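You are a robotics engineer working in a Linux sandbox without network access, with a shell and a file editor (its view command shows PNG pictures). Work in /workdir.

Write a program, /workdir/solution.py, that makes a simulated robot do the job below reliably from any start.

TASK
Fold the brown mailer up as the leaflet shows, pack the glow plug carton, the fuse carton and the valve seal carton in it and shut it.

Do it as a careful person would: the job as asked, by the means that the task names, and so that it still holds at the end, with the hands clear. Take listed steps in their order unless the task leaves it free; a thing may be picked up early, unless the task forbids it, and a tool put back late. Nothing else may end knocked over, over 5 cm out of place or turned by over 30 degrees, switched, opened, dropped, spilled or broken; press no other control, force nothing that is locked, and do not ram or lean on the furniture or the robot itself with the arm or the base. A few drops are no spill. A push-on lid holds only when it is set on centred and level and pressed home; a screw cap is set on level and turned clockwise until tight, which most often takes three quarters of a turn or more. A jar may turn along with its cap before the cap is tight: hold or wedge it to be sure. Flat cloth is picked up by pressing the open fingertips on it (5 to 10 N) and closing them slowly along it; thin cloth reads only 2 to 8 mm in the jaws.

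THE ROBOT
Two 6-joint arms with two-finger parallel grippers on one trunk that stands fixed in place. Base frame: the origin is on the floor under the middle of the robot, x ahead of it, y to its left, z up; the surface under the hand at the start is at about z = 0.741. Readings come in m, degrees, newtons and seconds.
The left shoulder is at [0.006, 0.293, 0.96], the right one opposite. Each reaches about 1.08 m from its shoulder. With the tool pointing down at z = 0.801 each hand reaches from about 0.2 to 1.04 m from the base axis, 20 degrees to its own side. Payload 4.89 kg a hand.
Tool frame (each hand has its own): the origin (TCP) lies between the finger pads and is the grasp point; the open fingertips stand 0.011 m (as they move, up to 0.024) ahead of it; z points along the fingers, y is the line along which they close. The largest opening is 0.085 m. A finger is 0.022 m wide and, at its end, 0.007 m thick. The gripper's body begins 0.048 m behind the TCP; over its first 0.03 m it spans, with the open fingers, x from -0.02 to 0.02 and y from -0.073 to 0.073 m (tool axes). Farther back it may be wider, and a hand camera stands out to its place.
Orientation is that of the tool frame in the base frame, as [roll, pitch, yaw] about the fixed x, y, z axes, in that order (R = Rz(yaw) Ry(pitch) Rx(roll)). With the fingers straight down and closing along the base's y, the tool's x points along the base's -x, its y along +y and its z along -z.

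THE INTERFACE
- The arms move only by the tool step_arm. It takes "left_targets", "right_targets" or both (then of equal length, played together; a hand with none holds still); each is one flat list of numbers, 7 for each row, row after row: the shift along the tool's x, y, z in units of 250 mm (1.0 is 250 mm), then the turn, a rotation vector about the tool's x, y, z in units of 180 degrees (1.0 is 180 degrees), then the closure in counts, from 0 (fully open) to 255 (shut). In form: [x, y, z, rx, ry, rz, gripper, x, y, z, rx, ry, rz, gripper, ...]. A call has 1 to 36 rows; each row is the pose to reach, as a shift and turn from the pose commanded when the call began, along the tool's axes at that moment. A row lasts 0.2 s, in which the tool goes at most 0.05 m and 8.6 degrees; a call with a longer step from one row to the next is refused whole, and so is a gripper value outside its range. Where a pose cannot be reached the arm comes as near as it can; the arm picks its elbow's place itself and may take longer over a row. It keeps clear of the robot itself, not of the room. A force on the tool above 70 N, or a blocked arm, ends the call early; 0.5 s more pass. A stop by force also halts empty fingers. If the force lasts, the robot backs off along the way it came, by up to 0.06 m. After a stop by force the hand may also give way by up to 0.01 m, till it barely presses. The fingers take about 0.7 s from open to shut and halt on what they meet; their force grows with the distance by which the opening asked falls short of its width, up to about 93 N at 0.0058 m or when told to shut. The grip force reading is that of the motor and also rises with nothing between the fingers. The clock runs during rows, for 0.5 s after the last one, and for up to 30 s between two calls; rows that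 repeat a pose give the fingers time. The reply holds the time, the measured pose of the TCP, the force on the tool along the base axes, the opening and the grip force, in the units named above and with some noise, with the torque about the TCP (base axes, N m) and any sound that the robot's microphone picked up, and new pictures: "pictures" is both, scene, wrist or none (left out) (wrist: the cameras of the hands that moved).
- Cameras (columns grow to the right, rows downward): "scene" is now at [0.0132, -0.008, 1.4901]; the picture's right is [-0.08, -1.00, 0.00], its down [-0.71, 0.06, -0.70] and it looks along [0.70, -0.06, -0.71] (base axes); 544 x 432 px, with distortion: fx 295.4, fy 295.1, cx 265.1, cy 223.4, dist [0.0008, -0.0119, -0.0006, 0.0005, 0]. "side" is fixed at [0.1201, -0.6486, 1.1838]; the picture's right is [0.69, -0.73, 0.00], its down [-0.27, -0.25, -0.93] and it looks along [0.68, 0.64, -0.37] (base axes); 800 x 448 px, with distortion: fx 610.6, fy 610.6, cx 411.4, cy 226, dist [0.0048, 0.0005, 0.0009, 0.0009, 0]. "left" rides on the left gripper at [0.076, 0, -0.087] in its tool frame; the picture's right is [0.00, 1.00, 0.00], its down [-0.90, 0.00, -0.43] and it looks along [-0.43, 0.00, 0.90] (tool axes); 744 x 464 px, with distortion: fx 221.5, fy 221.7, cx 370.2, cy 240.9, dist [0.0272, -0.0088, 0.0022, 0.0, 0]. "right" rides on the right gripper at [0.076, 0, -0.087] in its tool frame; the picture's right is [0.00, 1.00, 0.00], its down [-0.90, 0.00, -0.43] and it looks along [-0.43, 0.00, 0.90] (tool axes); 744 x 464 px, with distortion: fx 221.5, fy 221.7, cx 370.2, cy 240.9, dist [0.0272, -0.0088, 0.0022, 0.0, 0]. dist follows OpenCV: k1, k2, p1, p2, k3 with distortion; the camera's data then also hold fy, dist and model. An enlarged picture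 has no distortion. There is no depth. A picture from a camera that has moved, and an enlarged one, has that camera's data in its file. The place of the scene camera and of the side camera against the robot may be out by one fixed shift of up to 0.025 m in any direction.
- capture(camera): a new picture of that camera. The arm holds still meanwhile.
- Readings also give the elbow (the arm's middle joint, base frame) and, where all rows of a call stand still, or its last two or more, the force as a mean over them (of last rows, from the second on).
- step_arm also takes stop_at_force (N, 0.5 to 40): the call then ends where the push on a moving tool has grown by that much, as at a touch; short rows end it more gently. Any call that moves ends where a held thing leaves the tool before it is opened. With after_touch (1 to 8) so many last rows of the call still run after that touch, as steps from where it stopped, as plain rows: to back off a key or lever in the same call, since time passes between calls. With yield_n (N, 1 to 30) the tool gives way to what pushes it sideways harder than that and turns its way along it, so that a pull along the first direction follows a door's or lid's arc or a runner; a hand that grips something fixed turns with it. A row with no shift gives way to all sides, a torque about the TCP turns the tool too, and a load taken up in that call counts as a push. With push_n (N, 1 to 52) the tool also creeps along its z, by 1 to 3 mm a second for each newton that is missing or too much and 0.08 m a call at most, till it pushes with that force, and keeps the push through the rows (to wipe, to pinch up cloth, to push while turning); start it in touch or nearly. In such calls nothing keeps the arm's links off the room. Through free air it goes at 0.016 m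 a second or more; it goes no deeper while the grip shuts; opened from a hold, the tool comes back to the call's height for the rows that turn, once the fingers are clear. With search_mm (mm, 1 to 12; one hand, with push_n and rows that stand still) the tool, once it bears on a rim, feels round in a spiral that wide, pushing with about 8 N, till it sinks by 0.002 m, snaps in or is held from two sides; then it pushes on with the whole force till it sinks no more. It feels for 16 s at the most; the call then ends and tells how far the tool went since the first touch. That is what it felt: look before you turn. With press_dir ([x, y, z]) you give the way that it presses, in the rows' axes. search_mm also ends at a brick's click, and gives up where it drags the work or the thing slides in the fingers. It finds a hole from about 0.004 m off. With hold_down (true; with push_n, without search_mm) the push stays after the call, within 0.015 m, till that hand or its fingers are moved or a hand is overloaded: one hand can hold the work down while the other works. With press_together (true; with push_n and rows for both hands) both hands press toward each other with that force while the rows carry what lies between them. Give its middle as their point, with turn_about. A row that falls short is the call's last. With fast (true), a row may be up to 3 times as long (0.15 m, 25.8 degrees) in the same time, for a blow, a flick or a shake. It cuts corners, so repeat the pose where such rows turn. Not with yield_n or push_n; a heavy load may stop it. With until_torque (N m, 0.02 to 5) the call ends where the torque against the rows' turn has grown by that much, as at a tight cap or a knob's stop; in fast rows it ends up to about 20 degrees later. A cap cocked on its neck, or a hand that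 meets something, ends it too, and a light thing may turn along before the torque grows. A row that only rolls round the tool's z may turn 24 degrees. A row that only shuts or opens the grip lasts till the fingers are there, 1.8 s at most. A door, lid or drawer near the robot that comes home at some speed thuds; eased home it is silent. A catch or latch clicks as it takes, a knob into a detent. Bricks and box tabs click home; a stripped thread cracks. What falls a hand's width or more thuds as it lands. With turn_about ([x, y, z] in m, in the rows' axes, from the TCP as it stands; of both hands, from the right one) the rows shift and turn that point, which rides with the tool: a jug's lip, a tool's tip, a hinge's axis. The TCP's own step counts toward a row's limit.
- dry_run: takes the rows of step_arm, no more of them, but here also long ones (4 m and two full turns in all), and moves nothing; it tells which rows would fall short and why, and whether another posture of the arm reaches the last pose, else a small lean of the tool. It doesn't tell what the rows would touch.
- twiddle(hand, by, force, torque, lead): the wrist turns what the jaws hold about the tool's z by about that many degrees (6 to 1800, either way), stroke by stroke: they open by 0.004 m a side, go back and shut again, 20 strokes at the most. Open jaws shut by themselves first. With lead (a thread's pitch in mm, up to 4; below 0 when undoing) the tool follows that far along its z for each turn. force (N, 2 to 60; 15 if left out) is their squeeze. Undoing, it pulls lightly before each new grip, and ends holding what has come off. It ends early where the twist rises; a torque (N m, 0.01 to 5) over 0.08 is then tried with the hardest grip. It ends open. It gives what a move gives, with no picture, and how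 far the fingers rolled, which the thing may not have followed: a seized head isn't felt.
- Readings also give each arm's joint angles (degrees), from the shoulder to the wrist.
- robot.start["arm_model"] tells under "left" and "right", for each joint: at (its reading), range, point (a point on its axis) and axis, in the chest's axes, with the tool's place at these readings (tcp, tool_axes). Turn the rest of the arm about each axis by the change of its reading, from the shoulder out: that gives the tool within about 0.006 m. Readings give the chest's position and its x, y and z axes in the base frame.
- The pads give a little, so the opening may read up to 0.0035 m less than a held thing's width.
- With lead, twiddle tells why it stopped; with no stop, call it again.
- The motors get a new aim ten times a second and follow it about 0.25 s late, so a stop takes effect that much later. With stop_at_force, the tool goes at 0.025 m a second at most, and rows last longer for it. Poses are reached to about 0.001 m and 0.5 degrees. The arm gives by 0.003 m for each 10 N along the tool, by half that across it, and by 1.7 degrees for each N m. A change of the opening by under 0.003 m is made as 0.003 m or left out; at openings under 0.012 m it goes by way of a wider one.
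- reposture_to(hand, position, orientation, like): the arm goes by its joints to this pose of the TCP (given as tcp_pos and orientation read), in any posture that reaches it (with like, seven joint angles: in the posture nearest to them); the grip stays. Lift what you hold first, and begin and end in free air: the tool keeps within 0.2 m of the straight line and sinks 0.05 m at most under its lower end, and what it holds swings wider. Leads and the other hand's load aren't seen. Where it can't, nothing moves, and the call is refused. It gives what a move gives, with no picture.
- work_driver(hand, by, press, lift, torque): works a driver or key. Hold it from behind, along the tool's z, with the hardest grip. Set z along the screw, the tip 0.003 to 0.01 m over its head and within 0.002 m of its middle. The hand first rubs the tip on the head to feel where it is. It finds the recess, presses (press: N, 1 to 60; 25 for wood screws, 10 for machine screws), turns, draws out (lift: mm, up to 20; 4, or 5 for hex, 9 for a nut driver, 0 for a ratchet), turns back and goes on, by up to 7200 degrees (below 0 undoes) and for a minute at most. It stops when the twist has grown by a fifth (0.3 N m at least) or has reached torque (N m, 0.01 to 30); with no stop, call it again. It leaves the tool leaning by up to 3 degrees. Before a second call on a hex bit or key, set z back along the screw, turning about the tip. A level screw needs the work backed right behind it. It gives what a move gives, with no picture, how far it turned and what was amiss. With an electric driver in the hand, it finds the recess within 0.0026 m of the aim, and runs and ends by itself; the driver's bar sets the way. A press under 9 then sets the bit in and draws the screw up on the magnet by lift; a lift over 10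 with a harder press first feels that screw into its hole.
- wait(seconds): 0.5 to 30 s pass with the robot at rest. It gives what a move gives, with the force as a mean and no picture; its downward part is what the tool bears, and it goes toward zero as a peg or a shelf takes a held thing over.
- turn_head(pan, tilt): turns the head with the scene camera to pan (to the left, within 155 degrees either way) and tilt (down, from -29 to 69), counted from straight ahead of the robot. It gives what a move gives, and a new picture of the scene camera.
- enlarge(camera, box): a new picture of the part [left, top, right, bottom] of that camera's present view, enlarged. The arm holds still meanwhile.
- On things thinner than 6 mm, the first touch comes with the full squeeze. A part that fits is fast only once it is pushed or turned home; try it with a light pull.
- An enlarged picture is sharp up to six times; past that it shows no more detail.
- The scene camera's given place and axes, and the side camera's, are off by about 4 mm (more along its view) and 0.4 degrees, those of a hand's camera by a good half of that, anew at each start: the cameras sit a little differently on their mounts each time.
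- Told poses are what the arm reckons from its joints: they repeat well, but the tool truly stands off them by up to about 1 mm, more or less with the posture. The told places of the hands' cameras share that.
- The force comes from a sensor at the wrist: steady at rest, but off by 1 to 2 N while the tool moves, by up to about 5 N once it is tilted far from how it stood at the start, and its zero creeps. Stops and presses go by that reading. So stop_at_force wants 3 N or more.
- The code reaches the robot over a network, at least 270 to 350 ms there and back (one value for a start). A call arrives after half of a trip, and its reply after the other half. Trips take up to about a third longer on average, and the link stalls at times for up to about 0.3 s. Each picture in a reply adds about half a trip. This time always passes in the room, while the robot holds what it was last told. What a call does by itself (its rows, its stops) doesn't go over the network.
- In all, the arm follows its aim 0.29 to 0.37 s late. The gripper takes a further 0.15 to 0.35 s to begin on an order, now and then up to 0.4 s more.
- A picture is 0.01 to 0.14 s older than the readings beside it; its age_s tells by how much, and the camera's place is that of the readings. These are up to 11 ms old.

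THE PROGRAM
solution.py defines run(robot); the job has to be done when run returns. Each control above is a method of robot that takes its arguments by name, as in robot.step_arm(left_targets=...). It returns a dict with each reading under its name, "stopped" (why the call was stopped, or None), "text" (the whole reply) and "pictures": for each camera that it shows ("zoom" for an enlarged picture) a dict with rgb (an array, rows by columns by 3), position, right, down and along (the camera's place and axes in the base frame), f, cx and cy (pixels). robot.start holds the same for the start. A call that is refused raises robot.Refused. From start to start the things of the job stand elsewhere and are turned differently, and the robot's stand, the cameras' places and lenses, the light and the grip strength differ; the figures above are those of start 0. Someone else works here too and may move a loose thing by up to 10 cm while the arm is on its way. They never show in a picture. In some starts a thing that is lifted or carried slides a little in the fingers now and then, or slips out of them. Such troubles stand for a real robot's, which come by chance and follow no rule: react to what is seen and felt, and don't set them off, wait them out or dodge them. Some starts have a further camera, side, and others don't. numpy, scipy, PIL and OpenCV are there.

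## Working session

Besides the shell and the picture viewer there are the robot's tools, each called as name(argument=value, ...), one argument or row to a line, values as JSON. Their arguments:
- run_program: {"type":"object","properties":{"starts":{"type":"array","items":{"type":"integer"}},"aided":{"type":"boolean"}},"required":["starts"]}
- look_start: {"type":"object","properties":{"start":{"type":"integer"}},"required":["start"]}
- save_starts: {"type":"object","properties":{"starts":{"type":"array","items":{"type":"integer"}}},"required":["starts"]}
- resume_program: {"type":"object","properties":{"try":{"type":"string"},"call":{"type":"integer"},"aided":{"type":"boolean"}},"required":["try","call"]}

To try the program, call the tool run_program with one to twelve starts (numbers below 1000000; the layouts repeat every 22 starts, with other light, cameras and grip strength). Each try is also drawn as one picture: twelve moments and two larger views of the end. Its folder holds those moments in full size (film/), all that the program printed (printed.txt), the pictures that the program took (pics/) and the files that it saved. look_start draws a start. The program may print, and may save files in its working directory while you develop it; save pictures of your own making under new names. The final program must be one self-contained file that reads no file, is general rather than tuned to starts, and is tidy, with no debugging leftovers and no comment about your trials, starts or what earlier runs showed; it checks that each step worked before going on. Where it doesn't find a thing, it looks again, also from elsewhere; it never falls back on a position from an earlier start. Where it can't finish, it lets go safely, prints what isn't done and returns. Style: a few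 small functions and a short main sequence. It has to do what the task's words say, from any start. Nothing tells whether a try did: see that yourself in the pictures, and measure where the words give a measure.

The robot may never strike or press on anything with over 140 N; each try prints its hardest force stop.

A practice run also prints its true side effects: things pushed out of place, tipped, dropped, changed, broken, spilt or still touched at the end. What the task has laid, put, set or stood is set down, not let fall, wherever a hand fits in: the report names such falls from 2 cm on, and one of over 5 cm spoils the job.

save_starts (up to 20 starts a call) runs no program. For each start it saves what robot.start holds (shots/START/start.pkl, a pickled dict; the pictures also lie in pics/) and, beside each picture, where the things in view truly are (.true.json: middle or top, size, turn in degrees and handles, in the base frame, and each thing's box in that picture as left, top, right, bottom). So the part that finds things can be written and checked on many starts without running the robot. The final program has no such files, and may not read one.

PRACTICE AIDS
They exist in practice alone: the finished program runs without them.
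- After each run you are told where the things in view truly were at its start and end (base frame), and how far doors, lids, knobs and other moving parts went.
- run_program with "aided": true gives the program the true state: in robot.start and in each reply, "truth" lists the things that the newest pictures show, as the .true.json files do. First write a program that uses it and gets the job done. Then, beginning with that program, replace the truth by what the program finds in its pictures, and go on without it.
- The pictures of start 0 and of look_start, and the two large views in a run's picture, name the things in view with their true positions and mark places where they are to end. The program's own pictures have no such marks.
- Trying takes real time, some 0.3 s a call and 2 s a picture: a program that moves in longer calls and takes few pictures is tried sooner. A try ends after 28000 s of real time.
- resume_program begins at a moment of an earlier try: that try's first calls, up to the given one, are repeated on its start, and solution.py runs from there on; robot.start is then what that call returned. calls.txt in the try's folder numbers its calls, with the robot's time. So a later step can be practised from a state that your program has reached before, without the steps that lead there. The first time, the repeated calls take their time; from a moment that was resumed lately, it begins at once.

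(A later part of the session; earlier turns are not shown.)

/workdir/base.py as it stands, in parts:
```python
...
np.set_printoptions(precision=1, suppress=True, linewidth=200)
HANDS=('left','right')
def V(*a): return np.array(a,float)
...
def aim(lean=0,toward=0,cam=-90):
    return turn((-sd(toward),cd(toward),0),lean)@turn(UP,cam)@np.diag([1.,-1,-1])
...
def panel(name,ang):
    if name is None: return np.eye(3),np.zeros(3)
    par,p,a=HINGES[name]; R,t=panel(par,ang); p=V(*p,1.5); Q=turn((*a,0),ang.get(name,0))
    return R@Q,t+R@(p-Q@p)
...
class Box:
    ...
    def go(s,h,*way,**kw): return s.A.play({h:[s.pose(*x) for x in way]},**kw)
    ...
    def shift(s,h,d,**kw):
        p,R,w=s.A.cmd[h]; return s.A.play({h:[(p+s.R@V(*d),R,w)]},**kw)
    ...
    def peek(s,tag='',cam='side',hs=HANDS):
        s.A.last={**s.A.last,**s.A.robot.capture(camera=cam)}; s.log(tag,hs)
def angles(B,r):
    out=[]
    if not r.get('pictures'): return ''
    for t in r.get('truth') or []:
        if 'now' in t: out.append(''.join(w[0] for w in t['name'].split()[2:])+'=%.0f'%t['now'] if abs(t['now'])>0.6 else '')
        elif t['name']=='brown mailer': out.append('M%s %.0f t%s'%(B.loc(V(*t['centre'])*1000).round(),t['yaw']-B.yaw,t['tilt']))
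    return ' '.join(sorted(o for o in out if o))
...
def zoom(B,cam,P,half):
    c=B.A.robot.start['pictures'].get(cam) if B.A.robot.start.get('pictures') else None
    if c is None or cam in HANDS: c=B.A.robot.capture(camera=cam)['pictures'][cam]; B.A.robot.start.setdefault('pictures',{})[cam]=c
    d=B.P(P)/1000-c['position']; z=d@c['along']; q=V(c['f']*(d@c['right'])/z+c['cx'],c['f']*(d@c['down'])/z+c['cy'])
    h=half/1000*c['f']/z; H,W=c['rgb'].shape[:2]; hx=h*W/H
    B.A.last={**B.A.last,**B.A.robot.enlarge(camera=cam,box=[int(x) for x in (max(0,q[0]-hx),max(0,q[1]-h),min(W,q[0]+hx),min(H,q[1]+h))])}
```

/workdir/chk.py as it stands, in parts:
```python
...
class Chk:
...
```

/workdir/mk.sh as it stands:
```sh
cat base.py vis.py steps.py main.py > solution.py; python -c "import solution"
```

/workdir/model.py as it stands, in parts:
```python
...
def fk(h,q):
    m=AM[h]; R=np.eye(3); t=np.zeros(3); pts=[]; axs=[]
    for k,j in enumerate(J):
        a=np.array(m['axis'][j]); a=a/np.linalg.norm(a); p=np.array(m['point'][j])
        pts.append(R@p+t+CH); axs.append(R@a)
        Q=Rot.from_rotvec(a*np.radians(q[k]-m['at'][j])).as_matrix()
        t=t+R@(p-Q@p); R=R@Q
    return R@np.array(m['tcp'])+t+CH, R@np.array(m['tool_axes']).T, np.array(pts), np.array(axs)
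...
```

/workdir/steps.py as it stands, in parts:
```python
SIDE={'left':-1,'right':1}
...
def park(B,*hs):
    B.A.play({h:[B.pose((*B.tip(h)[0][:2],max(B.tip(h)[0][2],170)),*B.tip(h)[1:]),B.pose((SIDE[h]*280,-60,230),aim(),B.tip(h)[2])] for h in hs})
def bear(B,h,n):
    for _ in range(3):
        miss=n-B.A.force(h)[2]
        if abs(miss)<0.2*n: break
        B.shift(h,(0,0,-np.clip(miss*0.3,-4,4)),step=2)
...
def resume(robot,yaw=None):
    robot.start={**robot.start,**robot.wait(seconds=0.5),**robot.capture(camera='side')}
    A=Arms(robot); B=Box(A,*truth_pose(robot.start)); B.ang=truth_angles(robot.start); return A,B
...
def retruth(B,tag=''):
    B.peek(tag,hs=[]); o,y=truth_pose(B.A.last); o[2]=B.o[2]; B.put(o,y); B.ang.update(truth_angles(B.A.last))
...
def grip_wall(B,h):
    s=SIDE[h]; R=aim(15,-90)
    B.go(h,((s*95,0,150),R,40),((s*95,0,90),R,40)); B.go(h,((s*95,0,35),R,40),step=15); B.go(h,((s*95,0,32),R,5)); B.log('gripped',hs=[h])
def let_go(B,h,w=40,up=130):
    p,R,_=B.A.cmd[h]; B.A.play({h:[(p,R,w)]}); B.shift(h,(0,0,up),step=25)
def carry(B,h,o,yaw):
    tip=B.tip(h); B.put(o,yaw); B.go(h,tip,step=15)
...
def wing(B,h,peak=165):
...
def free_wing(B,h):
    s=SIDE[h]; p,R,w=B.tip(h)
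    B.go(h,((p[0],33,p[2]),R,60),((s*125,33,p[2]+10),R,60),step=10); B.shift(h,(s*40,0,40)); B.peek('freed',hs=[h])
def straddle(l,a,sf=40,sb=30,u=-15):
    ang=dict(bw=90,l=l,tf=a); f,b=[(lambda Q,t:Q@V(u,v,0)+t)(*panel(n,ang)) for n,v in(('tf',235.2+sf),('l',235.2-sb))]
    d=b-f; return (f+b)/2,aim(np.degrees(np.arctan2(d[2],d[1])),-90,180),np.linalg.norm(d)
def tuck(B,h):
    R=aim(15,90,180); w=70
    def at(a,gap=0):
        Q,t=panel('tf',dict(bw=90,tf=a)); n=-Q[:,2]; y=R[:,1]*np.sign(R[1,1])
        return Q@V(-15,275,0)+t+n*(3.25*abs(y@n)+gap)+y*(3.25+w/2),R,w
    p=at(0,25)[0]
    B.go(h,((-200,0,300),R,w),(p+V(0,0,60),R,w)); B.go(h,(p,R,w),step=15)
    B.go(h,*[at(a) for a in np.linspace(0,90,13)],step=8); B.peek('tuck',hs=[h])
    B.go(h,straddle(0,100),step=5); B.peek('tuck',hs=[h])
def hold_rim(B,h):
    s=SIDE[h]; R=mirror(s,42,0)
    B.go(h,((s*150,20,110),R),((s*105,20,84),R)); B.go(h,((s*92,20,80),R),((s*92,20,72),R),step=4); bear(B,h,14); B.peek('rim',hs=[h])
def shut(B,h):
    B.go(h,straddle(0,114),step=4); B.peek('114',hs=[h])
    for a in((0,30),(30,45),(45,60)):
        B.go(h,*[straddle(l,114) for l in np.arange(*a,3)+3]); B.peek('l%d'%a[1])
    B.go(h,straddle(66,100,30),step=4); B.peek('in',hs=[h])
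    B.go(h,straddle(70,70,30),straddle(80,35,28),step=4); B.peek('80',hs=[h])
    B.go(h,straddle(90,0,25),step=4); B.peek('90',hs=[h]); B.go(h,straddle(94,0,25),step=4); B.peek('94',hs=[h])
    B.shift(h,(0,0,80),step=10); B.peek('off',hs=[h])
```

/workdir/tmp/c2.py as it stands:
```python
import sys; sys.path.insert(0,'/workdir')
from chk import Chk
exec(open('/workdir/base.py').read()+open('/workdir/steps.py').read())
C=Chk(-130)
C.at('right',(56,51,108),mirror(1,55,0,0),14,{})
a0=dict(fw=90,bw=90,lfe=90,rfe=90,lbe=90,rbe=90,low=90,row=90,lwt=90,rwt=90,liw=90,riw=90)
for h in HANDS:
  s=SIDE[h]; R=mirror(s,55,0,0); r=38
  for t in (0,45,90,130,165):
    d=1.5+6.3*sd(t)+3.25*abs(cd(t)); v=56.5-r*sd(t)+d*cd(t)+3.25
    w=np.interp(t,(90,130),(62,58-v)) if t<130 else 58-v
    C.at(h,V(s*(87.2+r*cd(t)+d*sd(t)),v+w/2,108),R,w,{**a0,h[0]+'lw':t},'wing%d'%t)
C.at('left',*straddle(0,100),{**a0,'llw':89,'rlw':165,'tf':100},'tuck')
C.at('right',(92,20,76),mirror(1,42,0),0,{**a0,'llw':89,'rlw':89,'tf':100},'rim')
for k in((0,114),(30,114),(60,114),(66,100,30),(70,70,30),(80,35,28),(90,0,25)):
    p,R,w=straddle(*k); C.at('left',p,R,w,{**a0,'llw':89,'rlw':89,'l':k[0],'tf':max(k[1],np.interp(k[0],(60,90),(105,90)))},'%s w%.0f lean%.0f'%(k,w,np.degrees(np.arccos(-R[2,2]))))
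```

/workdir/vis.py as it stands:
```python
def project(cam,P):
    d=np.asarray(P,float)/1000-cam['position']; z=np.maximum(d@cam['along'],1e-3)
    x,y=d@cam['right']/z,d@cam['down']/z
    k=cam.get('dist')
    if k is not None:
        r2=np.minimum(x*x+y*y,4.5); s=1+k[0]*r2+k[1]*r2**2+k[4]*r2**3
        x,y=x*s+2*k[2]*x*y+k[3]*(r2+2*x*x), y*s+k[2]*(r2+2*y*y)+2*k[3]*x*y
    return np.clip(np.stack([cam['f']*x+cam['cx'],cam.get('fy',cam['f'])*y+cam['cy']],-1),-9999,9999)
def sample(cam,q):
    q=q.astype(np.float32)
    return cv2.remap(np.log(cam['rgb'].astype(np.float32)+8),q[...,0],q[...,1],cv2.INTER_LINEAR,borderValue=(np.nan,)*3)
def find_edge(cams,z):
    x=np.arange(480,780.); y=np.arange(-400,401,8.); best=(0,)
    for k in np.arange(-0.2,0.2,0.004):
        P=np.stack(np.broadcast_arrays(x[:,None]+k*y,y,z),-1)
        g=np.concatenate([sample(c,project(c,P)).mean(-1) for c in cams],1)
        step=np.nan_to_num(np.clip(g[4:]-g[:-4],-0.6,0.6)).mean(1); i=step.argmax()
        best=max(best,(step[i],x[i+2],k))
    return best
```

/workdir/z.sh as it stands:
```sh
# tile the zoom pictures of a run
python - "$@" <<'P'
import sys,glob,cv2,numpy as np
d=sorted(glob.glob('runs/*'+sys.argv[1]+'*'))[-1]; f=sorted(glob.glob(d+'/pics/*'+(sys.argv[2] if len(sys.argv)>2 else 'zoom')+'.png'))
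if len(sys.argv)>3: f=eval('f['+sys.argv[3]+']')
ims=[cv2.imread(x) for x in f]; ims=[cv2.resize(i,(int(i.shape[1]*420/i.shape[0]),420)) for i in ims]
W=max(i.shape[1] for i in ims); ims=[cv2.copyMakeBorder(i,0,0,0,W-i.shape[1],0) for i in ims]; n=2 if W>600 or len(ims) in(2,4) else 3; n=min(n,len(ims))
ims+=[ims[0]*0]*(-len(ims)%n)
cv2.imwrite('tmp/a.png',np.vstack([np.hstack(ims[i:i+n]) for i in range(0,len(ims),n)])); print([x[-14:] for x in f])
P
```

```bash
cd /workdir && head -12 runs/023_start11/printed.txt | cut -c1-200; tail -4 runs/023_start11/calls.txt; sh z.sh 023
```

```text
336 gripped | r [95.9 -0.  32.4] F[-0.7  1.6 -0.9] w9.6 
338  M[ 1. -1.  2.] 0 t0 bw=90 fw=90 l=-1 lfe=80 rbe=90 rfe=90 riw=94 rlw=1 row=90 rwt=87 tf=1
   ! ["left hand out of reach, approached as far as the arm can: row 12 (row 12: the arm would meet the robot's body; short by 0.038 m and 0.0 degrees)"]
350 low M[-1.  1.  4.] 0 t1 lbe=89 lfe=89 low=87 rbe=90 rfe=90 riw=93 rlw=1 row=90 rwt=87
360  M[-0. -1.  2.] 0 t0 bw=88 fw=89 l=-1 lfe=83 rbe=90 rfe=90 riw=94 rlw=1 row=90 rwt=87 tf=1
367 upright | l [-148.9   14.4  126.3] F[-1.6  1.8  3.6] w61.6 M[0. 1. 2.] 0 t0 bw=88 fw=89 liw=4 lwt=4 rbe=90 rfe=90 riw=94 rlw=1 row=90 rwt=87
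372 over | l [-81.4  15.   77.5] F[-0.7  1.6  5.4] w62.0 M[0. 1. 2.] 0 t0 lbe=90 lfe=90 liw=12 low=90 lwt=79 rbe=90 rfe=90 riw=94 row=90 rwt=87
377 in60 | l [-81.2  14.7  28.3] F[-0.1  1.5  6. ] w38.4 M[0. 1. 2.] 0 t0 lbe=90 lfe=90 liw=49 low=90 lwt=100 rbe=90 rfe=90 riw=94 rlw=1 row=90 rwt=87
380 in85 | l [-91.5  14.9  27. ] F[4.5 1.4 5.9] w21.2 M[-2.  1.  2.] 0 t0 lbe=89 lfe=89 liw=81 low=89 lwt=85 rbe=90 rfe=90 riw=94 rlw=1 row=90 rwt=87
382 pinch | l [-92.6  14.7  27.3] F[3.7 1.1 6.7] w18.4 M[-2.  1.  2.] 0 t0 lbe=89 lfe=89 liw=92 low=89 lwt=78 rbe=90 rfe=90 riw=94 rlw=1 row=90 rwt=87
384 press | l [-92.8  14.7  26.8] F[ 2.6 -0.9 20.9] w17.6 M[-2.  1.  2.] 0 t0 lbe=89 lfe=90 liw=93 low=89 lwt=77 rbe=90 rfe=90 riw=94 rlw=1 row=90 rwt=87
386 press | l [-93.   14.8  26.8] F[ 1.6 -2.4 33.4] w17.2 M[-2.  1.  2.] 0 t0 lbe=90 lfe=90 liw=94 low=89 lwt=77 rbe=90 rfe=90 riw=94 rlw=1 row=90 rwt=87
231 489.9 s step_arm
232 490.2 s capture
233 490.6 s capture
234 491.0 s enlarge
['s/276_zoom.png']
```

View /workdir/tmp/a.png

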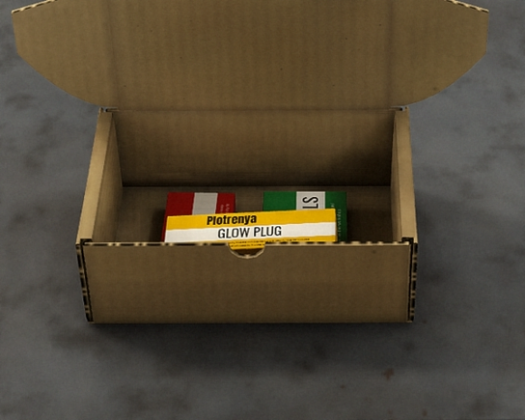

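```bash
cd /workdir && sed -i 's/C=Chk(-130)/C=Chk(-130,xs=(0.57,0.66),v=True)/' tmp/c2.py && python tmp/c2.py | cut -c1-200 | head -16; python -c "
from model import *
print(np.array(AM['left']['range'])[J], np.array(AM['right']['range'])[J])"
```

```text
 r [ 56.  51. 108.]  q[  1  45  87 133  35 -88] q[  1  55  66 123  35 -89] 
wing0 l [-125.   96.  108.]  q[ -4  48  79 121  35 -97] q[ -4  59  56 110  35 -96] llw:-0.0,pad-
wing45 l [-120.   70.  108.]  q[ -4  45  85 124  35 -97] q[ -3  56  63 115  35 -96] llw:-0.0,pad-
wing90 l [-95.  53. 108.]  q[ -2  44  88 129  35 -93] q[ -2  54  67 119  35 -93] llw:-0.0,pad-
wing130 l [-69.  42. 108.]  q[  0  44  89 133  35 -90] q[  0  54  69 123  35 -90] l:-0.0,pad+ llw:-0.0,pad-
wing165 l [-52.  51. 108.]  q[  1  45  87 134  35 -88] q[  1  55  66 123  35 -88] l:-0.0,pad+ llw:-0.0,pad-
wing0 r [125.  96. 108.]  q[ -4  48  79 121  35 -97] q[ -4  59  56 110  35 -96] rlw:-0.0,pad+
wing45 r [120.  70. 108.]  q[ -4  45  85 124  35 -97] q[ -3  56  63 114  35 -96] rlw:-0.0,pad+
wing90 r [ 95.  53. 108.]  q[ -2  44  88 129  35 -93] q[ -2  54  67 119  35 -93] rlw:-0.0,pad+
wing130 r [ 69.  42. 108.]  q[  0  44  89 133  35 -90] q[  0  54  69 123  35 -90] l:-0.0,pad- rlw:-0.0,pad+
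wing165 r [ 52.  51. 108.]  q[  1  45  87 134  35 -88] q[  1  55  66 123  35 -88] l:-0.0,pad- rlw:-0.0,pad+
tuck l [-15.  37. 162.]  q[ 18 112   2 -66  80 -74] MISS799 q[ 12 112   2 -66  71 -77] MISS813 l:-0.0,pad+ tf:0.0,pad- hands:58,282
rim r [92. 20. 76.]  q[  1  41  92 135  48   2] q[  1  50  73 125  48   2] rbe:3.5,pad- row:1.2,pad- rwt:-0.3,pad- riw:3.4,pad- rlw:-0.6,sup+
(0, 114) w41 lean21 l [-15.  39. 158.]  q[ 17 112   2 -66  80 -73] MISS846 q[ 12 112   2 -66  71 -75] MISS861 l:-0.0,pad+ tf:-0.0,pad-
(30, 114) w41 lean9 l [-15.  -3. 137.]  q[ 22  16 156 -66  90 -68] MISS788 j4[218. 348. 982. 170. 230. 982.] q[ 18  23 147 -66  87 -69] MISS799 j4[283. 339. 966. 244. 219. 966.] l:0.0,pad+ tf:0.0,pad-
(60, 114) w41 lean39 l [-15. -28.  99.]  q[ 29  40 138 -66 108 -66] MISS555 j4[305. 274. 896. 243. 163. 896.] q[ 26  45 129 -66 106 -70] MISS581 l:-0.0,pad+ tf:0.0,pad-
[[-170.  170.]
 [ -95.  112.]
 [   2.  164.]
 [ -66.  273.]
 [-170.  170.]
 [-175.  175.]] [[-170.  170.]
 [ -95.  112.]
 [   2.  164.]
 [ -66.  273.]
 [-170.  170.]
 [-175.  175.]]
```

```bash
cd /workdir && python - <<'E'
s=open('steps.py').read()
a=s.index('def tuck'); b=s.index('def hold_rim')
s=s[:a]+'''def tuck(B,h):
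    def at(a,gap=0):
        R=aim(20-a/4.5,-90,180); w=np.interp(a,(0,70),(20,62))
        Q,t=panel('tf',dict(bw=90,tf=a)); n=-Q[:,2]; y=R[:,1]*np.sign(R[1,1])
        return Q@V(-15,275,0)+t+n*(3.25*abs(y@n)+gap)+y*(3.25+w/2),R,w
    p,R,w=at(0,35)
    B.go(h,((-200,0,270),R,w),(p+V(-130,0,0),R,w),(p,R,w))
    B.go(h,*[at(a) for a in np.linspace(0,90,13)],step=8); B.peek('tuck',hs=[h])
    B.go(h,straddle(0,100,sb=16),step=5); B.peek('tuck',hs=[h])
'''+s[b:]
s=s.replace("straddle(0,114),step=4","straddle(0,114,sb=22),step=4").replace("[straddle(l,114) for","[straddle(l,114,sb=22+l/6) for")
open('steps.py','w').write(s)
E
cat > main.py <<'E'
def run(robot):
    A,B=resume(robot)
    grip_wall(B,'left'); carry(B,'left',(720,150,B.o[2]),-90); retruth(B)
    wing(B,'right'); let_go(B,'left',40,60); park(B,'left'); retruth(B)
    wing(B,'left'); zoom(B,'scene',(0,50,120),130); free_wing(B,'left')
    tuck(B,'left'); free_wing(B,'right'); hold_rim(B,'right'); zoom(B,'scene',(0,30,120),130); zoom(B,'side',(0,0,100),130)
    shut(B,'left'); B.shift('right',(40,0,50)); park(B,*HANDS); retruth(B); robot.wait(seconds=10); retruth(B)
    zoom(B,'scene',(0,0,50),130)
E
sh mk.sh
```

```text
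(no output)
```

resume_program(
  try="runs/023_start11",
  call=232,
  aided=true,
)

```text
start 11: the program ran to its end; ended at 615 s after 73 calls; force stops 0; side effects: post box on the floor; post fuses on the floor; post seals on the floor; picture: runs/024_start11/film.png
truly, at the start (base frame, m): brown mailer middle [0.723, 0.068, 0.749], turned -90.0 degrees; glow plug carton middle [0.931, 0.284, 0.757], turned 4.0 degrees; brown mailer inside top [0.727, 0.068, 0.75], turned -90.0 degrees; fuse carton middle [0.776, -0.338, 0.755], turned -60.0 degrees; valve seal carton middle [0.628, -0.256, 0.756], turned -49.0 degrees; brown mailer left front ear middle [0.634, 0.188, 0.749], turned to -0.0 degrees (shut 90.0, open 0.0); brown mailer right front ear middle [0.632, -0.052, 0.749], turned to -0.0 degrees (shut 90.0, open 0.0); brown mailer front wall middle [0.632, 0.068, 0.749], turned to 0.0 degrees (shut 90.0, open 0.0); brown mailer right inner wall middle [0.722, -0.14, 0.749], turned to 0.0 degrees (shut 90.0, open 0.0); brown mailer right wall top middle [0.722, -0.103, 0.749], turned to 0.0 degrees (shut 90.0, open 0.0); brown mailer left outer wall middle [0.723, 0.201, 0.749], turned to -0.0 degrees (shut 90.0, open 0.0); brown mailer right outer wall middle [0.722, -0.065, 0.749], turned to -0.0 degrees (shut 90.0, open 0.0); brown mailer left wall top middle [0.723, 0.239, 0.749], turned to 0.0 degrees (shut 90.0, open 0.0); brown mailer left inner wall middle [0.724, 0.276, 0.749], turned to 0.0 degrees (shut 90.0, open 0.0); brown mailer left back ear middle [0.813, 0.188, 0.749], turned to 0.0 degrees (shut 90.0, open 0.0); brown mailer right back ear middle [0.812, -0.053, 0.749], turned to 0.0 degrees (shut 90.0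, open 0.0)
truly, at the end (base frame, m): brown mailer middle [0.462, 0.139, 0.083], turned -97.0 degrees; glow plug carton middle [0.403, 0.143, 0.02], turned -99.0 degrees; brown mailer inside top [0.459, 0.139, 0.086], turned -97.0 degrees; fuse carton middle [0.346, 0.196, 0.015], turned -16.0 degrees; valve seal carton middle [0.361, 0.126, 0.028], turned -22.0 degrees
truly, parts that move: brown mailer left front ear turns from 90 (shut) to 0 (open) degrees: -0 at the start, -0 to 90.2 on the way, 89.5 at the end; brown mailer right front ear turns from 90 (shut) to 0 (open) degrees: -0 at the start, -0 to 89.5 on the way, 89.5 at the end; brown mailer front wall turns from 90 (shut) to 0 (open) degrees: 0 at the start, 0 to 90.5 on the way, 89.5 at the end; brown mailer right inner wall turns from 90 (shut) to 0 (open) degrees: 0 at the start, 0 to 93.8 on the way, 93.8 at the end; brown mailer right wall top turns from 90 (shut) to 0 (open) degrees: 0 at the start, 0 to 87 on the way, 85.6 at the end; brown mailer left outer wall turns from 90 (shut) to 0 (open) degrees: -0 at the start, -0 to 90.4 on the way, 89.6 at the end; brown mailer right outer wall turns from 90 (shut) to 0 (open) degrees: -0 at the start, -0 to 90.3 on the way, 89.6 at the end; brown mailer left wall top turns from 90 (shut) to 0 (open) degrees: 0 at the start, 0 to 99.5 on the way, 88.9 at the end
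0 liw=90 low=90 lwt=90 rbe=90 riw=94 rlw=164 rwt=86
523  M[-1.  1.  2.] 0 t0 bw=90 fw=90 lwt=89 rbe=90 rfe=90 riw=94 rlw=163 row=90 rwt=86 tf=1
533 wing50 | l [-118.6   67.4  108.6] F[ 1.7 -0.3  0.4] w60.8 M[  8. -11.   2.] 9 t0 bw=90 l=1 lbe=90 llw=4 lwt=89 rbe=90 riw=94 rlw=171 row=90 rwt=86 tf=1
536 wing100 | l [-90.7  48.9 109.1] F[-2.5  0.7 -0.9] w56.4 M[ 15. -17.   2.] 13 t0 bw=90 lbe=90 llw=21 lwt=89 rfe=90 riw=94 rlw=172 row=90 rwt=86 tf=1
540 wing165 | l [-53.8  51.3 108.9] F[-1.4  0.2  1.1] w14.4 M[ 14. -14.   2.] 14 t0 bw=91 l=4 lbe=90 llw=20 lwt=89 rfe=90 riw=94 rlw=172 row=90 rwt=86 tf=1
548 freed | l [-165.    32.6  157.4] F[ 2.1 -1.1 -0.5] w60.4 M[-9. -2.  2.] 0 t0 bw=90 llw=8 lwt=89 rbe=90 rfe=90 riw=94 rlw=162 row=90 rwt=86 tf=1
556 tuck | l [-14.4  51.  184.7] F[1.3 3.5 5.3] w60.8 M[-6.  5.  4.] 6 t2 bw=91 fw=90 l=17 llw=8 lwt=89 rfe=90 riw=94 rlw=172 row=90 rwt=86 tf=12
558 tuck | l [-14.8  37.9 171.7] F[1.5 4.1 3.5] w43.2 M[-5.  5.  4.] 6 t2 bw=91 fw=90 l=17 llw=8 lwt=89 rfe=90 riw=94 rlw=172 row=90 rwt=86 tf=6
563 freed | r [166.   32.5 157.9] F[-3.9 -0.8 -2.1] w60.0 M[-11. -11.   9.] 13 t7 bw=91 l=9 lbe=90 llw=8 lwt=89 rfe=90 riw=94 rlw=103 row=90 rwt=86 tf=1
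574 rim | r [92.4 20.2 59.8] F[-2.6 -0.7 -0.7] M[-11. -11.   9.] 13 t7 bw=91 fw=90 l=9 llw=8 lwt=89 rfe=90 riw=94 rlw=103 row=90 rwt=86 tf=1
577 114 | l [-15.1  38.2 161.3] F[ 0.8 -0.2 -1.3] w39.2 M[ -9. -23.   5.] 12 t3 bw=91 fw=90 l=9 llw=8 lwt=89 rfe=90 riw=94 rlw=103 row=90 rwt=86 tf=1
580 l30 | l [-14.7  -3.5 138.3] F[-0.4  1.   2.2] w39.2 | r [92.4 20.2 59.7] F[-2.6 -0.9 -0.8] M[ -2. -66.  11.] 10 t9 bw=91 l=17 lbe=90 llw=8 lwt=89 rfe=90 riw=94 rlw=103 row=90 rwt=86 tf=1
584 l45 | l [-15.2 -18.7 119.4] F[-0.9  1.4  4.1] w42.3 | r [92.4 20.2 59.8] F[-2.7 -0.6 -1.1] M[  1. -86.  26.] 10 t26 bw=91 l=11 lbe=90 liw=90 llw=8 lwt=89 rfe=90 riw=94 rlw=103 row=90 rwt=86
   ! ['heard: thud']
586 l60 | l [-14.8 -27.5  97.4] F[-1.2  1.9  3.8] w42.3 | r [92.4 20.2 59.8] F[-2.8 -0.7 -0.9] M[  12. -259. -664.] -7 t107
588 in | l [-14.9 -34.8  96. ] F[-0.5  1.6  3.3] w42.3 M[  12. -258. -664.] -7 t107
590 80 | l [-15.  -50.6  82.5] F[0.  0.6 1.2] w56.4 M[  12. -258. -664.] -7 t107
592 90 | l [-15.  -51.1  71.9] F[0.2 0.5 0.2] w56.4 M[  12. -258. -664.] -7 t107
594 94 | l [-15.3 -51.2  64.7] F[0.4 0.4 0. ] w56.4 M[  12. -258. -664.] -7 t107
597 off | l [-15.2 -51.2 144.6] F[ 0.6 -0.  -0.1] w56.4 M[  12. -258. -664.] -7 t107
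602  M[  12. -258. -664.] -7 t107
602  M[   0.    0. -664.] 0 t107
```

```bash
cd /workdir && head -6 runs/024_start11/printed.txt | cut -c1-200; cat > tmp/c2.py <<'E'
import sys; sys.path.insert(0,'/workdir')
from chk import Chk
import model
exec(open('/workdir/base.py').read()+open('/workdir/steps.py').read())
C=Chk(-110,xs=(0.57,0.67),y=0.17,v=True)
a0=dict(fw=90,bw=90,lfe=90,rfe=90,lbe=90,rbe=90,low=90,row=90,lwt=90,rwt=90,liw=90,riw=90)
C.at('right',(95,-10,32),aim(15,-90),9,a0)
for l,a in((0,0),(-5,40),(-10,80),(-12,100),(-12,112),(-30,112)):
    Q,t=panel('tf',dict(bw=90,l=l,tf=a))
    C.at('left',Q@V(-35,255,1.5)+t,aim(l+a,-90),3,{**a0,'l':l,'tf':a},'%d'%a); print((model.fk('left',C.q['left',0.57])[2][2:5]*1000).round().ravel())
E
python tmp/c2.py
```

```text
498 gripped | l [-95.6   0.6  33.3] F[-0.7  0.3  5.7] w9.6 
501  M[-0. -1.  2.] 0 t0 bw=90 fw=89 l=1 lbe=90 lfe=90 liw=90 low=90 lwt=90 riw=94 rwt=86
510 wing50 | r [118.3  67.4 108.2] F[-1.2  2.2 -2.7] w61.2 M[-0. -2.  3.] -1 t1 fw=89 lbe=90 lfe=90 liw=90 low=90 lwt=90 rbe=90 rlw=35 row=90 rwt=86
514 wing100 | r [ 89.7  49.1 107.5] F[-0.5  1.1 -2.4] w55.5 M[-1. -1.  3.] 0 t1 lbe=90 lfe=90 liw=90 low=90 lwt=90 rbe=90 riw=94 rlw=94 row=90 rwt=86
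517 wing165 | r [ 52.6  50.2 108.2] F[-0.3 -0.3 -1.3] w14.4 M[-1.  0.  2.] 0 t0 lbe=90 lfe=90 liw=90 low=90 lwt=90 rbe=90 riw=94 rlw=164 rwt=86
523  M[-1.  1.  2.] 0 t0 bw=90 fw=90 lwt=89 rbe=90 rfe=90 riw=94 rlw=163 row=90 rwt=86 tf=1
 r [ 95. -10.  32.]  q[ 32  48  80 141  98  31] q[ 28  57  61 132  97  27] rfe:2.9,pad+ rbe:3.4,pad+ row:-0.3,pad- rwt:1.1,pad+ riw:-0.4,pad+
0 l [-35.  57. 200.]  q[  7  32  76 107  90   7] q[ 6 46 51 97 90  6] tf:-0.5,pad+
[ 280.  387. 1322.  652.  343. 1206.  637.  217. 1206.]
40 l [-35.  55. 196.]  q[  9  23 107 165  95   7] q[  7  34  90 158  94   6] tf:-0.5,pad+ hands:52,46
[ 224.  388. 1351.  520.  343. 1097.  501.  217. 1097.]
80 l [-35.  57. 185.]  q[ 10  40 117 227 100   4] q[  9  46 101 217  98   3] tf:-0.5,pad+ hands:32,43
[ 328.  363. 1285.  476.  336.  923.  453.  211.  923.]
100 l [-35.  60. 178.]  q[ 11  54 111 254 101   0] q[  9  59  95 242  99   0] tf:-0.5,pad+ hands:27,55
[ 398.  349. 1208.  494.  330.  828.  470.  206.  828.]
112 l [-35.  60. 174.]  q[ 11  63 104 267 100  -2] q[  9  67  87 255  99  -2] fw:-1.1,cam tf:-0.5,pad- hands:18,64
[ 431.  343. 1152.  518.  327.  770.  495.  202.  770.]
112 l [-35.  92. 168.]  q[ 10  53 108 243 100   1] q[  8  58  91 232  98   1] tf:-0.5,pad+ hands:30,43
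[ 392.  355. 1217.  516.  333.  846.  494.  208.  846.]
```

```bash
cd /workdir && python - <<'E'
s=open('steps.py').read()
a=s.index('def tuck'); b=s.index('def hold_rim')
s=s[:a]+'''def tuck(B,h):
    def at(l,a,w=1,out=0):
        Q,t=panel('tf',dict(bw=90,l=l,tf=a)); return Q@V(-48,257+out,1.5)+t,aim(l+a,-90),w
    B.go(h,((-200,0,270),aim(),50),at(0,0,50,65)); B.go(h,at(0,0,50),step=15); B.go(h,at(0,0)); B.peek('flap',hs=[h])
    B.go(h,*[at(-32*k,112*k) for k in np.linspace(0,1,16)]); B.peek('tuck',hs=[h])
    B.go(h,*[at(-32+47*k,112-54*k) for k in np.linspace(0,1,10)]); B.peek('back',hs=[h])
    B.go(h,at(15,58,40)); B.go(h,at(8,58,40,70),step=15); B.peek('free',hs=[h])
'''+s[b:]
s=s.replace("return Q@V(-48,257+out,1.5)+t,aim(l+a,-90),w","return Q@V(-48,257+out,1.5)+t,aim(l+a,-90,180),w").replace("((-200,0,270),aim(),50)","((-200,0,270),aim(0,0,180),50)")
s=s.replace("sb=30,u=-15","sb=30,u=5").replace("bear(B,h,14); B.peek('rim'","bear(B,h,25); B.peek('rim'")
s=s.replace("""    B.go(h,straddle(0,114,sb=22),step=4); B.peek('114',hs=[h])
""","""    R=aim(0,0,180); B.go(h,((-200,0,260),R,70),((5,52,250),R,70)); B.go(h,((5,50,185),R,70),step=8); B.peek('90',hs=[h])
    B.go(h,straddle(0,100,sb=16),straddle(0,114,sb=22),step=4); B.peek('114',hs=[h])
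""")
s=s.replace("""s=SIDE[h]; R=aim(15,-90)
    B.go(h,((s*95,0,150),R,40),((s*95,0,90),R,40)); B.go(h,((s*95,0,35),R,40),step=15); B.go(h,((s*95,0,32),R,5))""","""s=SIDE[h]; R=aim(8,-90)
    B.go(h,((s*190,-50,150),R,30),((s*95,-50,130),R,30),((s*95,-32,90),R,30)); B.go(h,((s*95,-25,37),R,30),step=15); B.go(h,((s*95,-25,36),R,5))""")
open('steps.py','w').write(s)
E
cat > main.py <<'E'
def run(robot):
    A,B=resume(robot)
    grip_wall(B,'right'); carry(B,'right',(700,170,B.o[2]),-90); retruth(B)
    tuck(B,'left'); park(B,'left'); retruth(B)
    wing(B,'left'); free_wing(B,'left'); let_go(B,'right',30,60); park(B,'right'); retruth(B)
    grip_wall(B,'left'); wing(B,'right'); free_wing(B,'right'); hold_rim(B,'right'); let_go(B,'left',30,60); B.shift('left',(-20,-40,30)); park(B,'left')
    zoom(B,'scene',(0,30,120),130); zoom(B,'side',(0,0,100),130)
    shut(B,'left'); B.shift('right',(40,0,50)); park(B,*HANDS); retruth(B); robot.wait(seconds=10); retruth(B)
    zoom(B,'scene',(0,0,50),130)
E
sh mk.sh; sed -i 's/aim(l+a,-90),3/aim(l+a,-90,180),3/; s/V(-35,255/V(-48,257/; s/(95,-10,32),aim(15,-90)/(95,-25,36),aim(8,-90)/' tmp/c2.py; python tmp/c2.py | grep -v '^\['
```

```text
 r [ 95. -25.  36.]  q[ 31  47  77 131  94  31] q[ 28  57  58 122  94  27] fw:7.2,link+ rfe:2.9,pad+ row:-0.3,pad- rwt:1.1,pad+ riw:-0.4,pad+
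0 l [-48.  57. 202.]  q[  6  31  76 107  90 -84] q[  5  45  52  97  90 -85] tf:-0.0,pad+
40 l [-48.  54. 198.]  q[  7  22 108 165  94 -84] q[  6  33  91 159  94 -85] tf:-0.0,pad+ hands:44,53
80 l [-48.  55. 186.]  q[  9  40 119 228  98 -87] q[  7  46 102 218  97 -88] tf:-0.0,pad+ hands:41,63
100 l [-48.  58. 179.]  q[  9  54 113 255  99 -90] q[  7  58  96 243  97 -90] tf:-0.0,pad- hands:39,71
112 l [-48.  58. 174.]  q[  9  63 105 268  99 -92] q[  7  67  88 255  97 -91] tf:-0.0,pad+ hands:22,81
112 l [-48.  90. 168.]  q[  8  52 110 244  98 -89] q[  7  58  93 232  97 -89] tf:-0.0,pad- hands:39,58
```

resume_program(
  try="runs/023_start11",
  call=232,
  aided=true,
)

```text
start 11: the program ran to its end; ended at 655 s after 90 calls; force stops 0; side effects: none; picture: runs/025_start11/film.png
truly, at the start (base frame, m): brown mailer middle [0.723, 0.068, 0.749], turned -90.0 degrees; glow plug carton middle [0.931, 0.284, 0.757], turned 4.0 degrees; brown mailer inside top [0.727, 0.068, 0.75], turned -90.0 degrees; fuse carton middle [0.776, -0.338, 0.755], turned -60.0 degrees; valve seal carton middle [0.628, -0.256, 0.756], turned -49.0 degrees; brown mailer left front ear middle [0.634, 0.188, 0.749], turned to -0.0 degrees (shut 90.0, open 0.0); brown mailer right front ear middle [0.632, -0.052, 0.749], turned to -0.0 degrees (shut 90.0, open 0.0); brown mailer front wall middle [0.632, 0.068, 0.749], turned to 0.0 degrees (shut 90.0, open 0.0); brown mailer right inner wall middle [0.722, -0.14, 0.749], turned to 0.0 degrees (shut 90.0, open 0.0); brown mailer right wall top middle [0.722, -0.103, 0.749], turned to 0.0 degrees (shut 90.0, open 0.0); brown mailer left outer wall middle [0.723, 0.201, 0.749], turned to -0.0 degrees (shut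 90.0, open 0.0); brown mailer right outer wall middle [0.722, -0.065, 0.749], turned to -0.0 degrees (shut 90.0, open 0.0); brown mailer left wall top middle [0.723, 0.239, 0.749], turned to 0.0 degrees (shut 90.0, open 0.0); brown mailer left inner wall middle [0.724, 0.276, 0.749], turned to 0.0 degrees (shut 90.0, open 0.0); brown mailer left back ear middle [0.813, 0.188, 0.749], turned to 0.0 degrees (shut 90.0, open 0.0); brown mailer right back ear middle [0.812, -0.053, 0.749], turned to 0.0 degrees (shut 90.0, open 0.0)
truly, at the end (base frame, m): brown mailer middle [0.71, 0.168, 0.749], turned -91.0 degrees; glow plug carton middle [0.69, 0.153, 0.778], turned -91.0 degrees; brown mailer inside top [0.714, 0.168, 0.75], turned -91.0 degrees; fuse carton middle [0.707, 0.191, 0.758], turned -2.0 degrees; valve seal carton middle [0.706, 0.129, 0.759], turned -2.0 degrees; brown mailer right lid wing middle [0.705, 0.08, 0.832], turned to 89.1 degrees (shut 90.0, open 0.0); brown mailer right wall top middle [0.708, 0.073, 0.818], turned to 84.6 degrees (shut 90.0, open 0.0); brown mailer left lid wing middle [0.707, 0.255, 0.832], turned to 89.0 degrees (shut 90.0, open 0.0); brown mailer left wall top middle [0.711, 0.263, 0.818], turned to 93.3 degrees (shut 90.0, open 0.0); brown mailer right front ear middle [0.677, 0.073, 0.782], turned to 89.5 degrees (shut 90.0, open 0.0); brown mailer right outer wall middle [0.708, 0.069, 0.784], turned to 89.6 degrees (shut 90.0, open 0.0); brown mailer left front ear middle [0.68, 0.263, 0.782], turned to 89.5 degrees (shut 90.0, open 0.0); brown mailer right inner wall middle [0.708, 0.076, 0.784], turned to 94.8 degrees (shut 90.0, open 0.0); brown mailer left outer wall middle [0.711, 0.266, 0.784], turned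 to 89.6 degrees (shut 90.0, open 0.0); brown mailer left inner wall middle [0.711, 0.259, 0.783], turned to 86.1 degrees (shut 90.0, open 0.0); brown mailer right back ear middle [0.739, 0.072, 0.781], turned to 89.5 degrees (shut 90.0, open 0.0)
truly, parts that move: brown mailer left front ear turns from 90 (shut) to 0 (open) degrees: -0 at the start, -0 to 89.5 on the way, 89.5 at the end; brown mailer right front ear turns from 90 (shut) to 0 (open) degrees: -0 at the start, -0 to 89.9 on the way, 89.5 at the end; brown mailer front wall turns from 90 (shut) to 0 (open) degrees: 0 at the start, 0 to 91.1 on the way, 90.8 at the end; brown mailer right inner wall turns from 90 (shut) to 0 (open) degrees: 0 at the start, 0 to 94.8 on the way, 94.8 at the end; brown mailer right wall top turns from 90 (shut) to 0 (open) degrees: 0 at the start, 0 to 85.8 on the way, 84.6 at the end; brown mailer left outer wall turns from 90 (shut) to 0 (open) degrees: -0 at the start, -0 to 90.3 on the way, 89.6 at the end; brown mailer right outer wall turns from 90 (shut) to 0 (open) degrees: -0 at the start, -0 to 90.3 on the way, 89.6 at the end; brown mailer left wall top turns from 90 (shut) to 0 (open) degrees: 0 at the start, 0 to 93.3 on the way, 93.3 at the end
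3.3 M[ 1. 10.  2.] -1 t0 fw=90 lbe=90 liw=90 llw=83 low=90 lwt=90 rbe=90 riw=95 rlw=45 row=90 rwt=85
575 wing100 | r [ 89.4  49.1 108. ] F[-1.7  1.2 -1.8] w56.0 M[ 0. 11.  2.] -1 t0 fw=90 lbe=90 liw=90 llw=83 low=90 lwt=90 rbe=90 riw=95 rlw=96 row=90 rwt=85
581 wing165 | r [ 55.9  53.6 109.3] F[ 3.5  3.7 -0.6] w14.9 M[-6.  8.  2.] -1 t0 l=4 lbe=90 liw=90 llw=85 low=90 lwt=90 rbe=90 riw=95 rlw=160 row=90 rwt=85
585 freed | r [165.5  33.3 157.4] F[-3.8  0.  -1.8] w60.0 M[-4.  9.  2.] -1 t0 bw=91 fw=90 l=2 lbe=90 liw=90 llw=84 low=90 lwt=90 rlw=74 row=90 rwt=85
596 rim | r [91.9 20.9 72.6] F[-1.9 -4.1 19.9] M[-4.  9.  2.] 0 t0 fw=90 lbe=90 liw=90 llw=84 low=90 lwt=90 rbe=90 riw=95 rlw=83 row=90 rwt=85
613 90 | l [  1.1  46.1 188.1] F[ 0.3 -0.9  1.7] w70.8 M[-4. 10.  2.] 0 t0 bw=91 fw=90 l=2 llw=84 rbe=90 rfe=90 riw=95 rlw=83 row=90 rwt=85 tf=81
617 114 | l [  0.5  35.2 164.3] F[ 1.5 -1.3  2.4] w40.0 M[-4. 10.  2.] 0 t0 bw=91 fw=90 l=8 llw=84 rbe=90 rfe=90 riw=95 rlw=83 row=90 rwt=85 tf=100
620 l30 | l [ -0.3  -7.1 141.5] F[-0.3  0.9  4.2] w40.0 | r [91.6 21.1 72.4] F[-2.2 -1.3 19.2] M[-4.  9.  2.] 0 t0 bw=91 fw=90 l=34 llw=87 rbe=90 rfe=90 riw=95 rlw=88 row=90 rwt=85 tf=96
622 l45 | l [ -0.1 -21.8 122.3] F[-0.7 -1.1  6.6] w40.8 | r [91.7 21.1 72.4] F[-1.9 -1.4 19.3] M[-4.  9.  2.] 0 t0 fw=90 l=48 llw=88 lwt=93 rbe=90 rfe=90 riw=95 rlw=89 row=90 rwt=85 tf=95
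625 l60 | l [  0.1 -31.3 100.1] F[-0.4 -2.   8.2] w40.8 | r [91.8 21.1 72.4] F[-2.  -1.  18.9] M[-4.  9.  2.] 0 t0 fw=90 l=63 llw=89 lwt=93 rbe=90 rfe=90 riw=95 rlw=89 row=90 rwt=85 tf=92
627 in | l [  0.1 -37.4  96.5] F[-0.5  0.5  4.9] w40.4 M[-4.  9.  2.] 0 t0 fw=90 l=67 llw=89 lwt=93 rbe=90 rfe=90 riw=95 rlw=89 row=90 rwt=85 tf=77
629 80 | l [ -0.3 -52.   83.9] F[0.2 2.2 2.6] w55.2 M[-4.  9.  2.] 0 t0 fw=90 l=78 llw=89 lwt=93 rbe=90 rfe=90 riw=95 rlw=89 row=90 rwt=85 tf=57
631 90 | l [ -0.2 -53.1  75.2] F[-0.2 -0.1  6.3] w55.2 M[-4.  9.  2.] 0 t0 fw=90 l=86 llw=89 lwt=93 rbe=90 rfe=90 riw=95 rlw=89 row=90 rwt=85 tf=49
633 94 | l [ -0.1 -51.   71.4] F[-0.4  2.2 12.8] w56.4 M[-4.  9.  2.] 0 t0 fw=91 l=87 llw=89 lwt=93 rbe=90 rfe=90 riw=95 rlw=89 row=90 rwt=85 tf=44
637 off | l [  1.  -54.4 145.2] F[0.  0.1 0. ] w54.8 M[-4.  9.  2.] 0 t0 bw=91 fw=91 l=51 llw=89 rbe=90 rfe=90 riw=95 rlw=89 row=90 rwt=85 tf=44
642  M[ 2. 10.  2.] -1 t0 liw=86 llw=89 low=90 lwt=93 rbe=90 rfe=90 riw=95 rlw=89 row=90 rwt=85 tf=44
642  M[0. 0. 2.] -0 t0 liw=86 llw=89 low=90 lwt=93 rbe=90 rfe=90 riw=95 rlw=89 row=90 rwt=85 tf=44
```

```bash
cd /workdir && head -18 runs/025_start11/printed.txt | sed -E 's/ (l|r)(be|fe|iw|ow|wt)=[0-9]+//g' | cut -c1-200; sh z.sh 025
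```

```text
498 gripped | r [ 94.8 -25.   36.3] F[0.4 1.3 1.4] w9.6 
501  M[ 1. -0.  2.] 0 t0 bw=90 fw=89 l=1 rlw=1 tf=1
509 flap | l [-48.7  56.3 202.8] F[-0.5  0.4 -0.4] w2.7 M[-1.  0.  2.] 0 t0 bw=90 fw=89 l=1 rlw=1
514 tuck | l [-47.9  92.5 171.8] F[ 1.5  1.6 12. ] w3.2 M[-1.  1.  2.] 0 t0 bw=84 fw=89 l=-22 rlw=1 tf=108
517 back | l [-49.9   9.9 186.6] F[-0.9 12.3 13.2] w2.7 M[-2. -3.  3.] 1 t1 bw=91 fw=89 l=8 rlw=1 tf=64
521 free | l [-49.1 -42.6 216.9] F[-0.9  2.7  6. ] w40.0 M[-1. -1.  2.] 0 t0 bw=91 fw=90 l=2 rlw=1 tf=57
526  M[-1.  0.  2.] 0 t0 bw=91 fw=90 l=2 rlw=1 tf=57
536 wing50 | l [-119.2   66.9  108.4] F[ 0.1  1.2 -0.8] w62.4 M[-0. -2.  3.] 1 t1 fw=90 llw=34 rlw=1
539 wing100 | l [-90.   49.4 108.4] F[-0.8  0.6 -0.6] w55.5 M[-0. -1.  3.] 0 t1 fw=90 llw=94
543 wing165 | l [-53.4  51.2 108.7] F[-0.9 -1.   0.5] w14.4 M[1. 1. 2.] 0 t0 fw=90 llw=163
548 freed | l [-166.    32.4  158.7] F[ 1.9 -1.3 -0.7] w60.4 M[0. 0. 2.] 0 t0 bw=89 fw=90 l=-1 llw=84 rlw=1
554  M[0. 0. 2.] 0 t0 bw=89 fw=90 l=-1 llw=84 rlw=1 tf=56
563 gripped | l [-95.2 -24.7  37.3] F[-0.  -0.3  3.9] w9.6 
572 wing50 | r [118.8  67.7 107.6] F[-2.1  2.1 -2.4] w63.3 M[ 1. 10.  2.] -1 t0 fw=90 llw=83 rlw=45
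575 wing100 | r [ 89.4  49.1 108. ] F[-1.7  1.2 -1.8] w56.0 M[ 0. 11.  2.] -1 t0 fw=90 llw=83 rlw=96
581 wing165 | r [ 55.9  53.6 109.3] F[ 3.5  3.7 -0.6] w14.9 M[-6.  8.  2.] -1 t0 l=4 llw=85 rlw=160
585 freed | r [165.5  33.3 157.4] F[-3.8  0.  -1.8] w60.0 M[-4.  9.  2.] -1 t0 bw=91 fw=90 l=2 llw=84 rlw=74
596 rim | r [91.9 20.9 72.6] F[-1.9 -4.1 19.9] M[-4.  9.  2.] 0 t0 fw=90 llw=84 rlw=83
['s/342_zoom.png', 's/343_zoom.png', 's/371_zoom.png']
```

View /workdir/tmp/a.png

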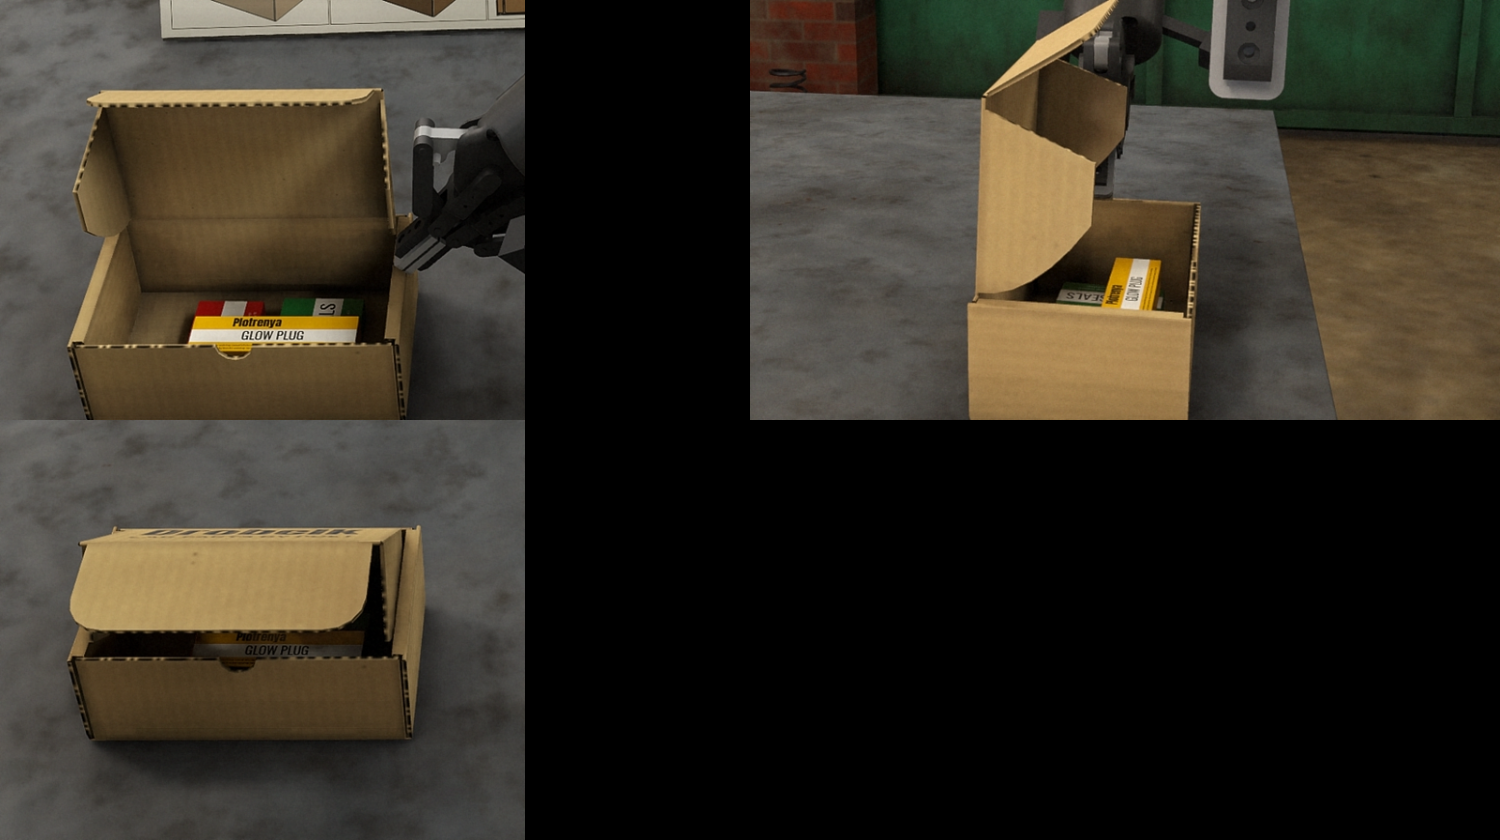

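```bash
cd /workdir && grep -n enlarge runs/025_start11/calls.txt | tail -4; python - <<'E'
s=open('steps.py').read()
s=s.replace("straddle(0,114,sb=22)","straddle(0,112,sb=22)").replace("straddle(l,114,sb=22+l/6)","straddle(l,112+l/10,sb=22+l/6)")
open('steps.py','w').write(s)
s=open('base.py').read()
s=s.replace("if abs(t['now'])>0.6 else ''","if abs(t['now'])>0.6 and not (QUIET and ('ear' in t['name'] or 'wall' in t['name'])) else ''").replace("HANDS=('left','right')","HANDS=('left','right'); QUIET=[]")
open('base.py','w').write(s)
E
cat > main.py <<'E'
def run(robot):
    A,B=resume(robot); QUIET.append(1)
    shut(B,'left'); B.shift('right',(40,0,50)); park(B,*HANDS); retruth(B); robot.wait(seconds=20); B.peek(cam='scene',hs=[])
    zoom(B,'scene',(0,0,50),130); zoom(B,'side',(0,0,50),100)
E
sh mk.sh
```

```text
135:135 302.8 s enlarge
294:294 604.8 s enlarge
295:295 605.2 s enlarge
322:322 654.3 s enlarge
```

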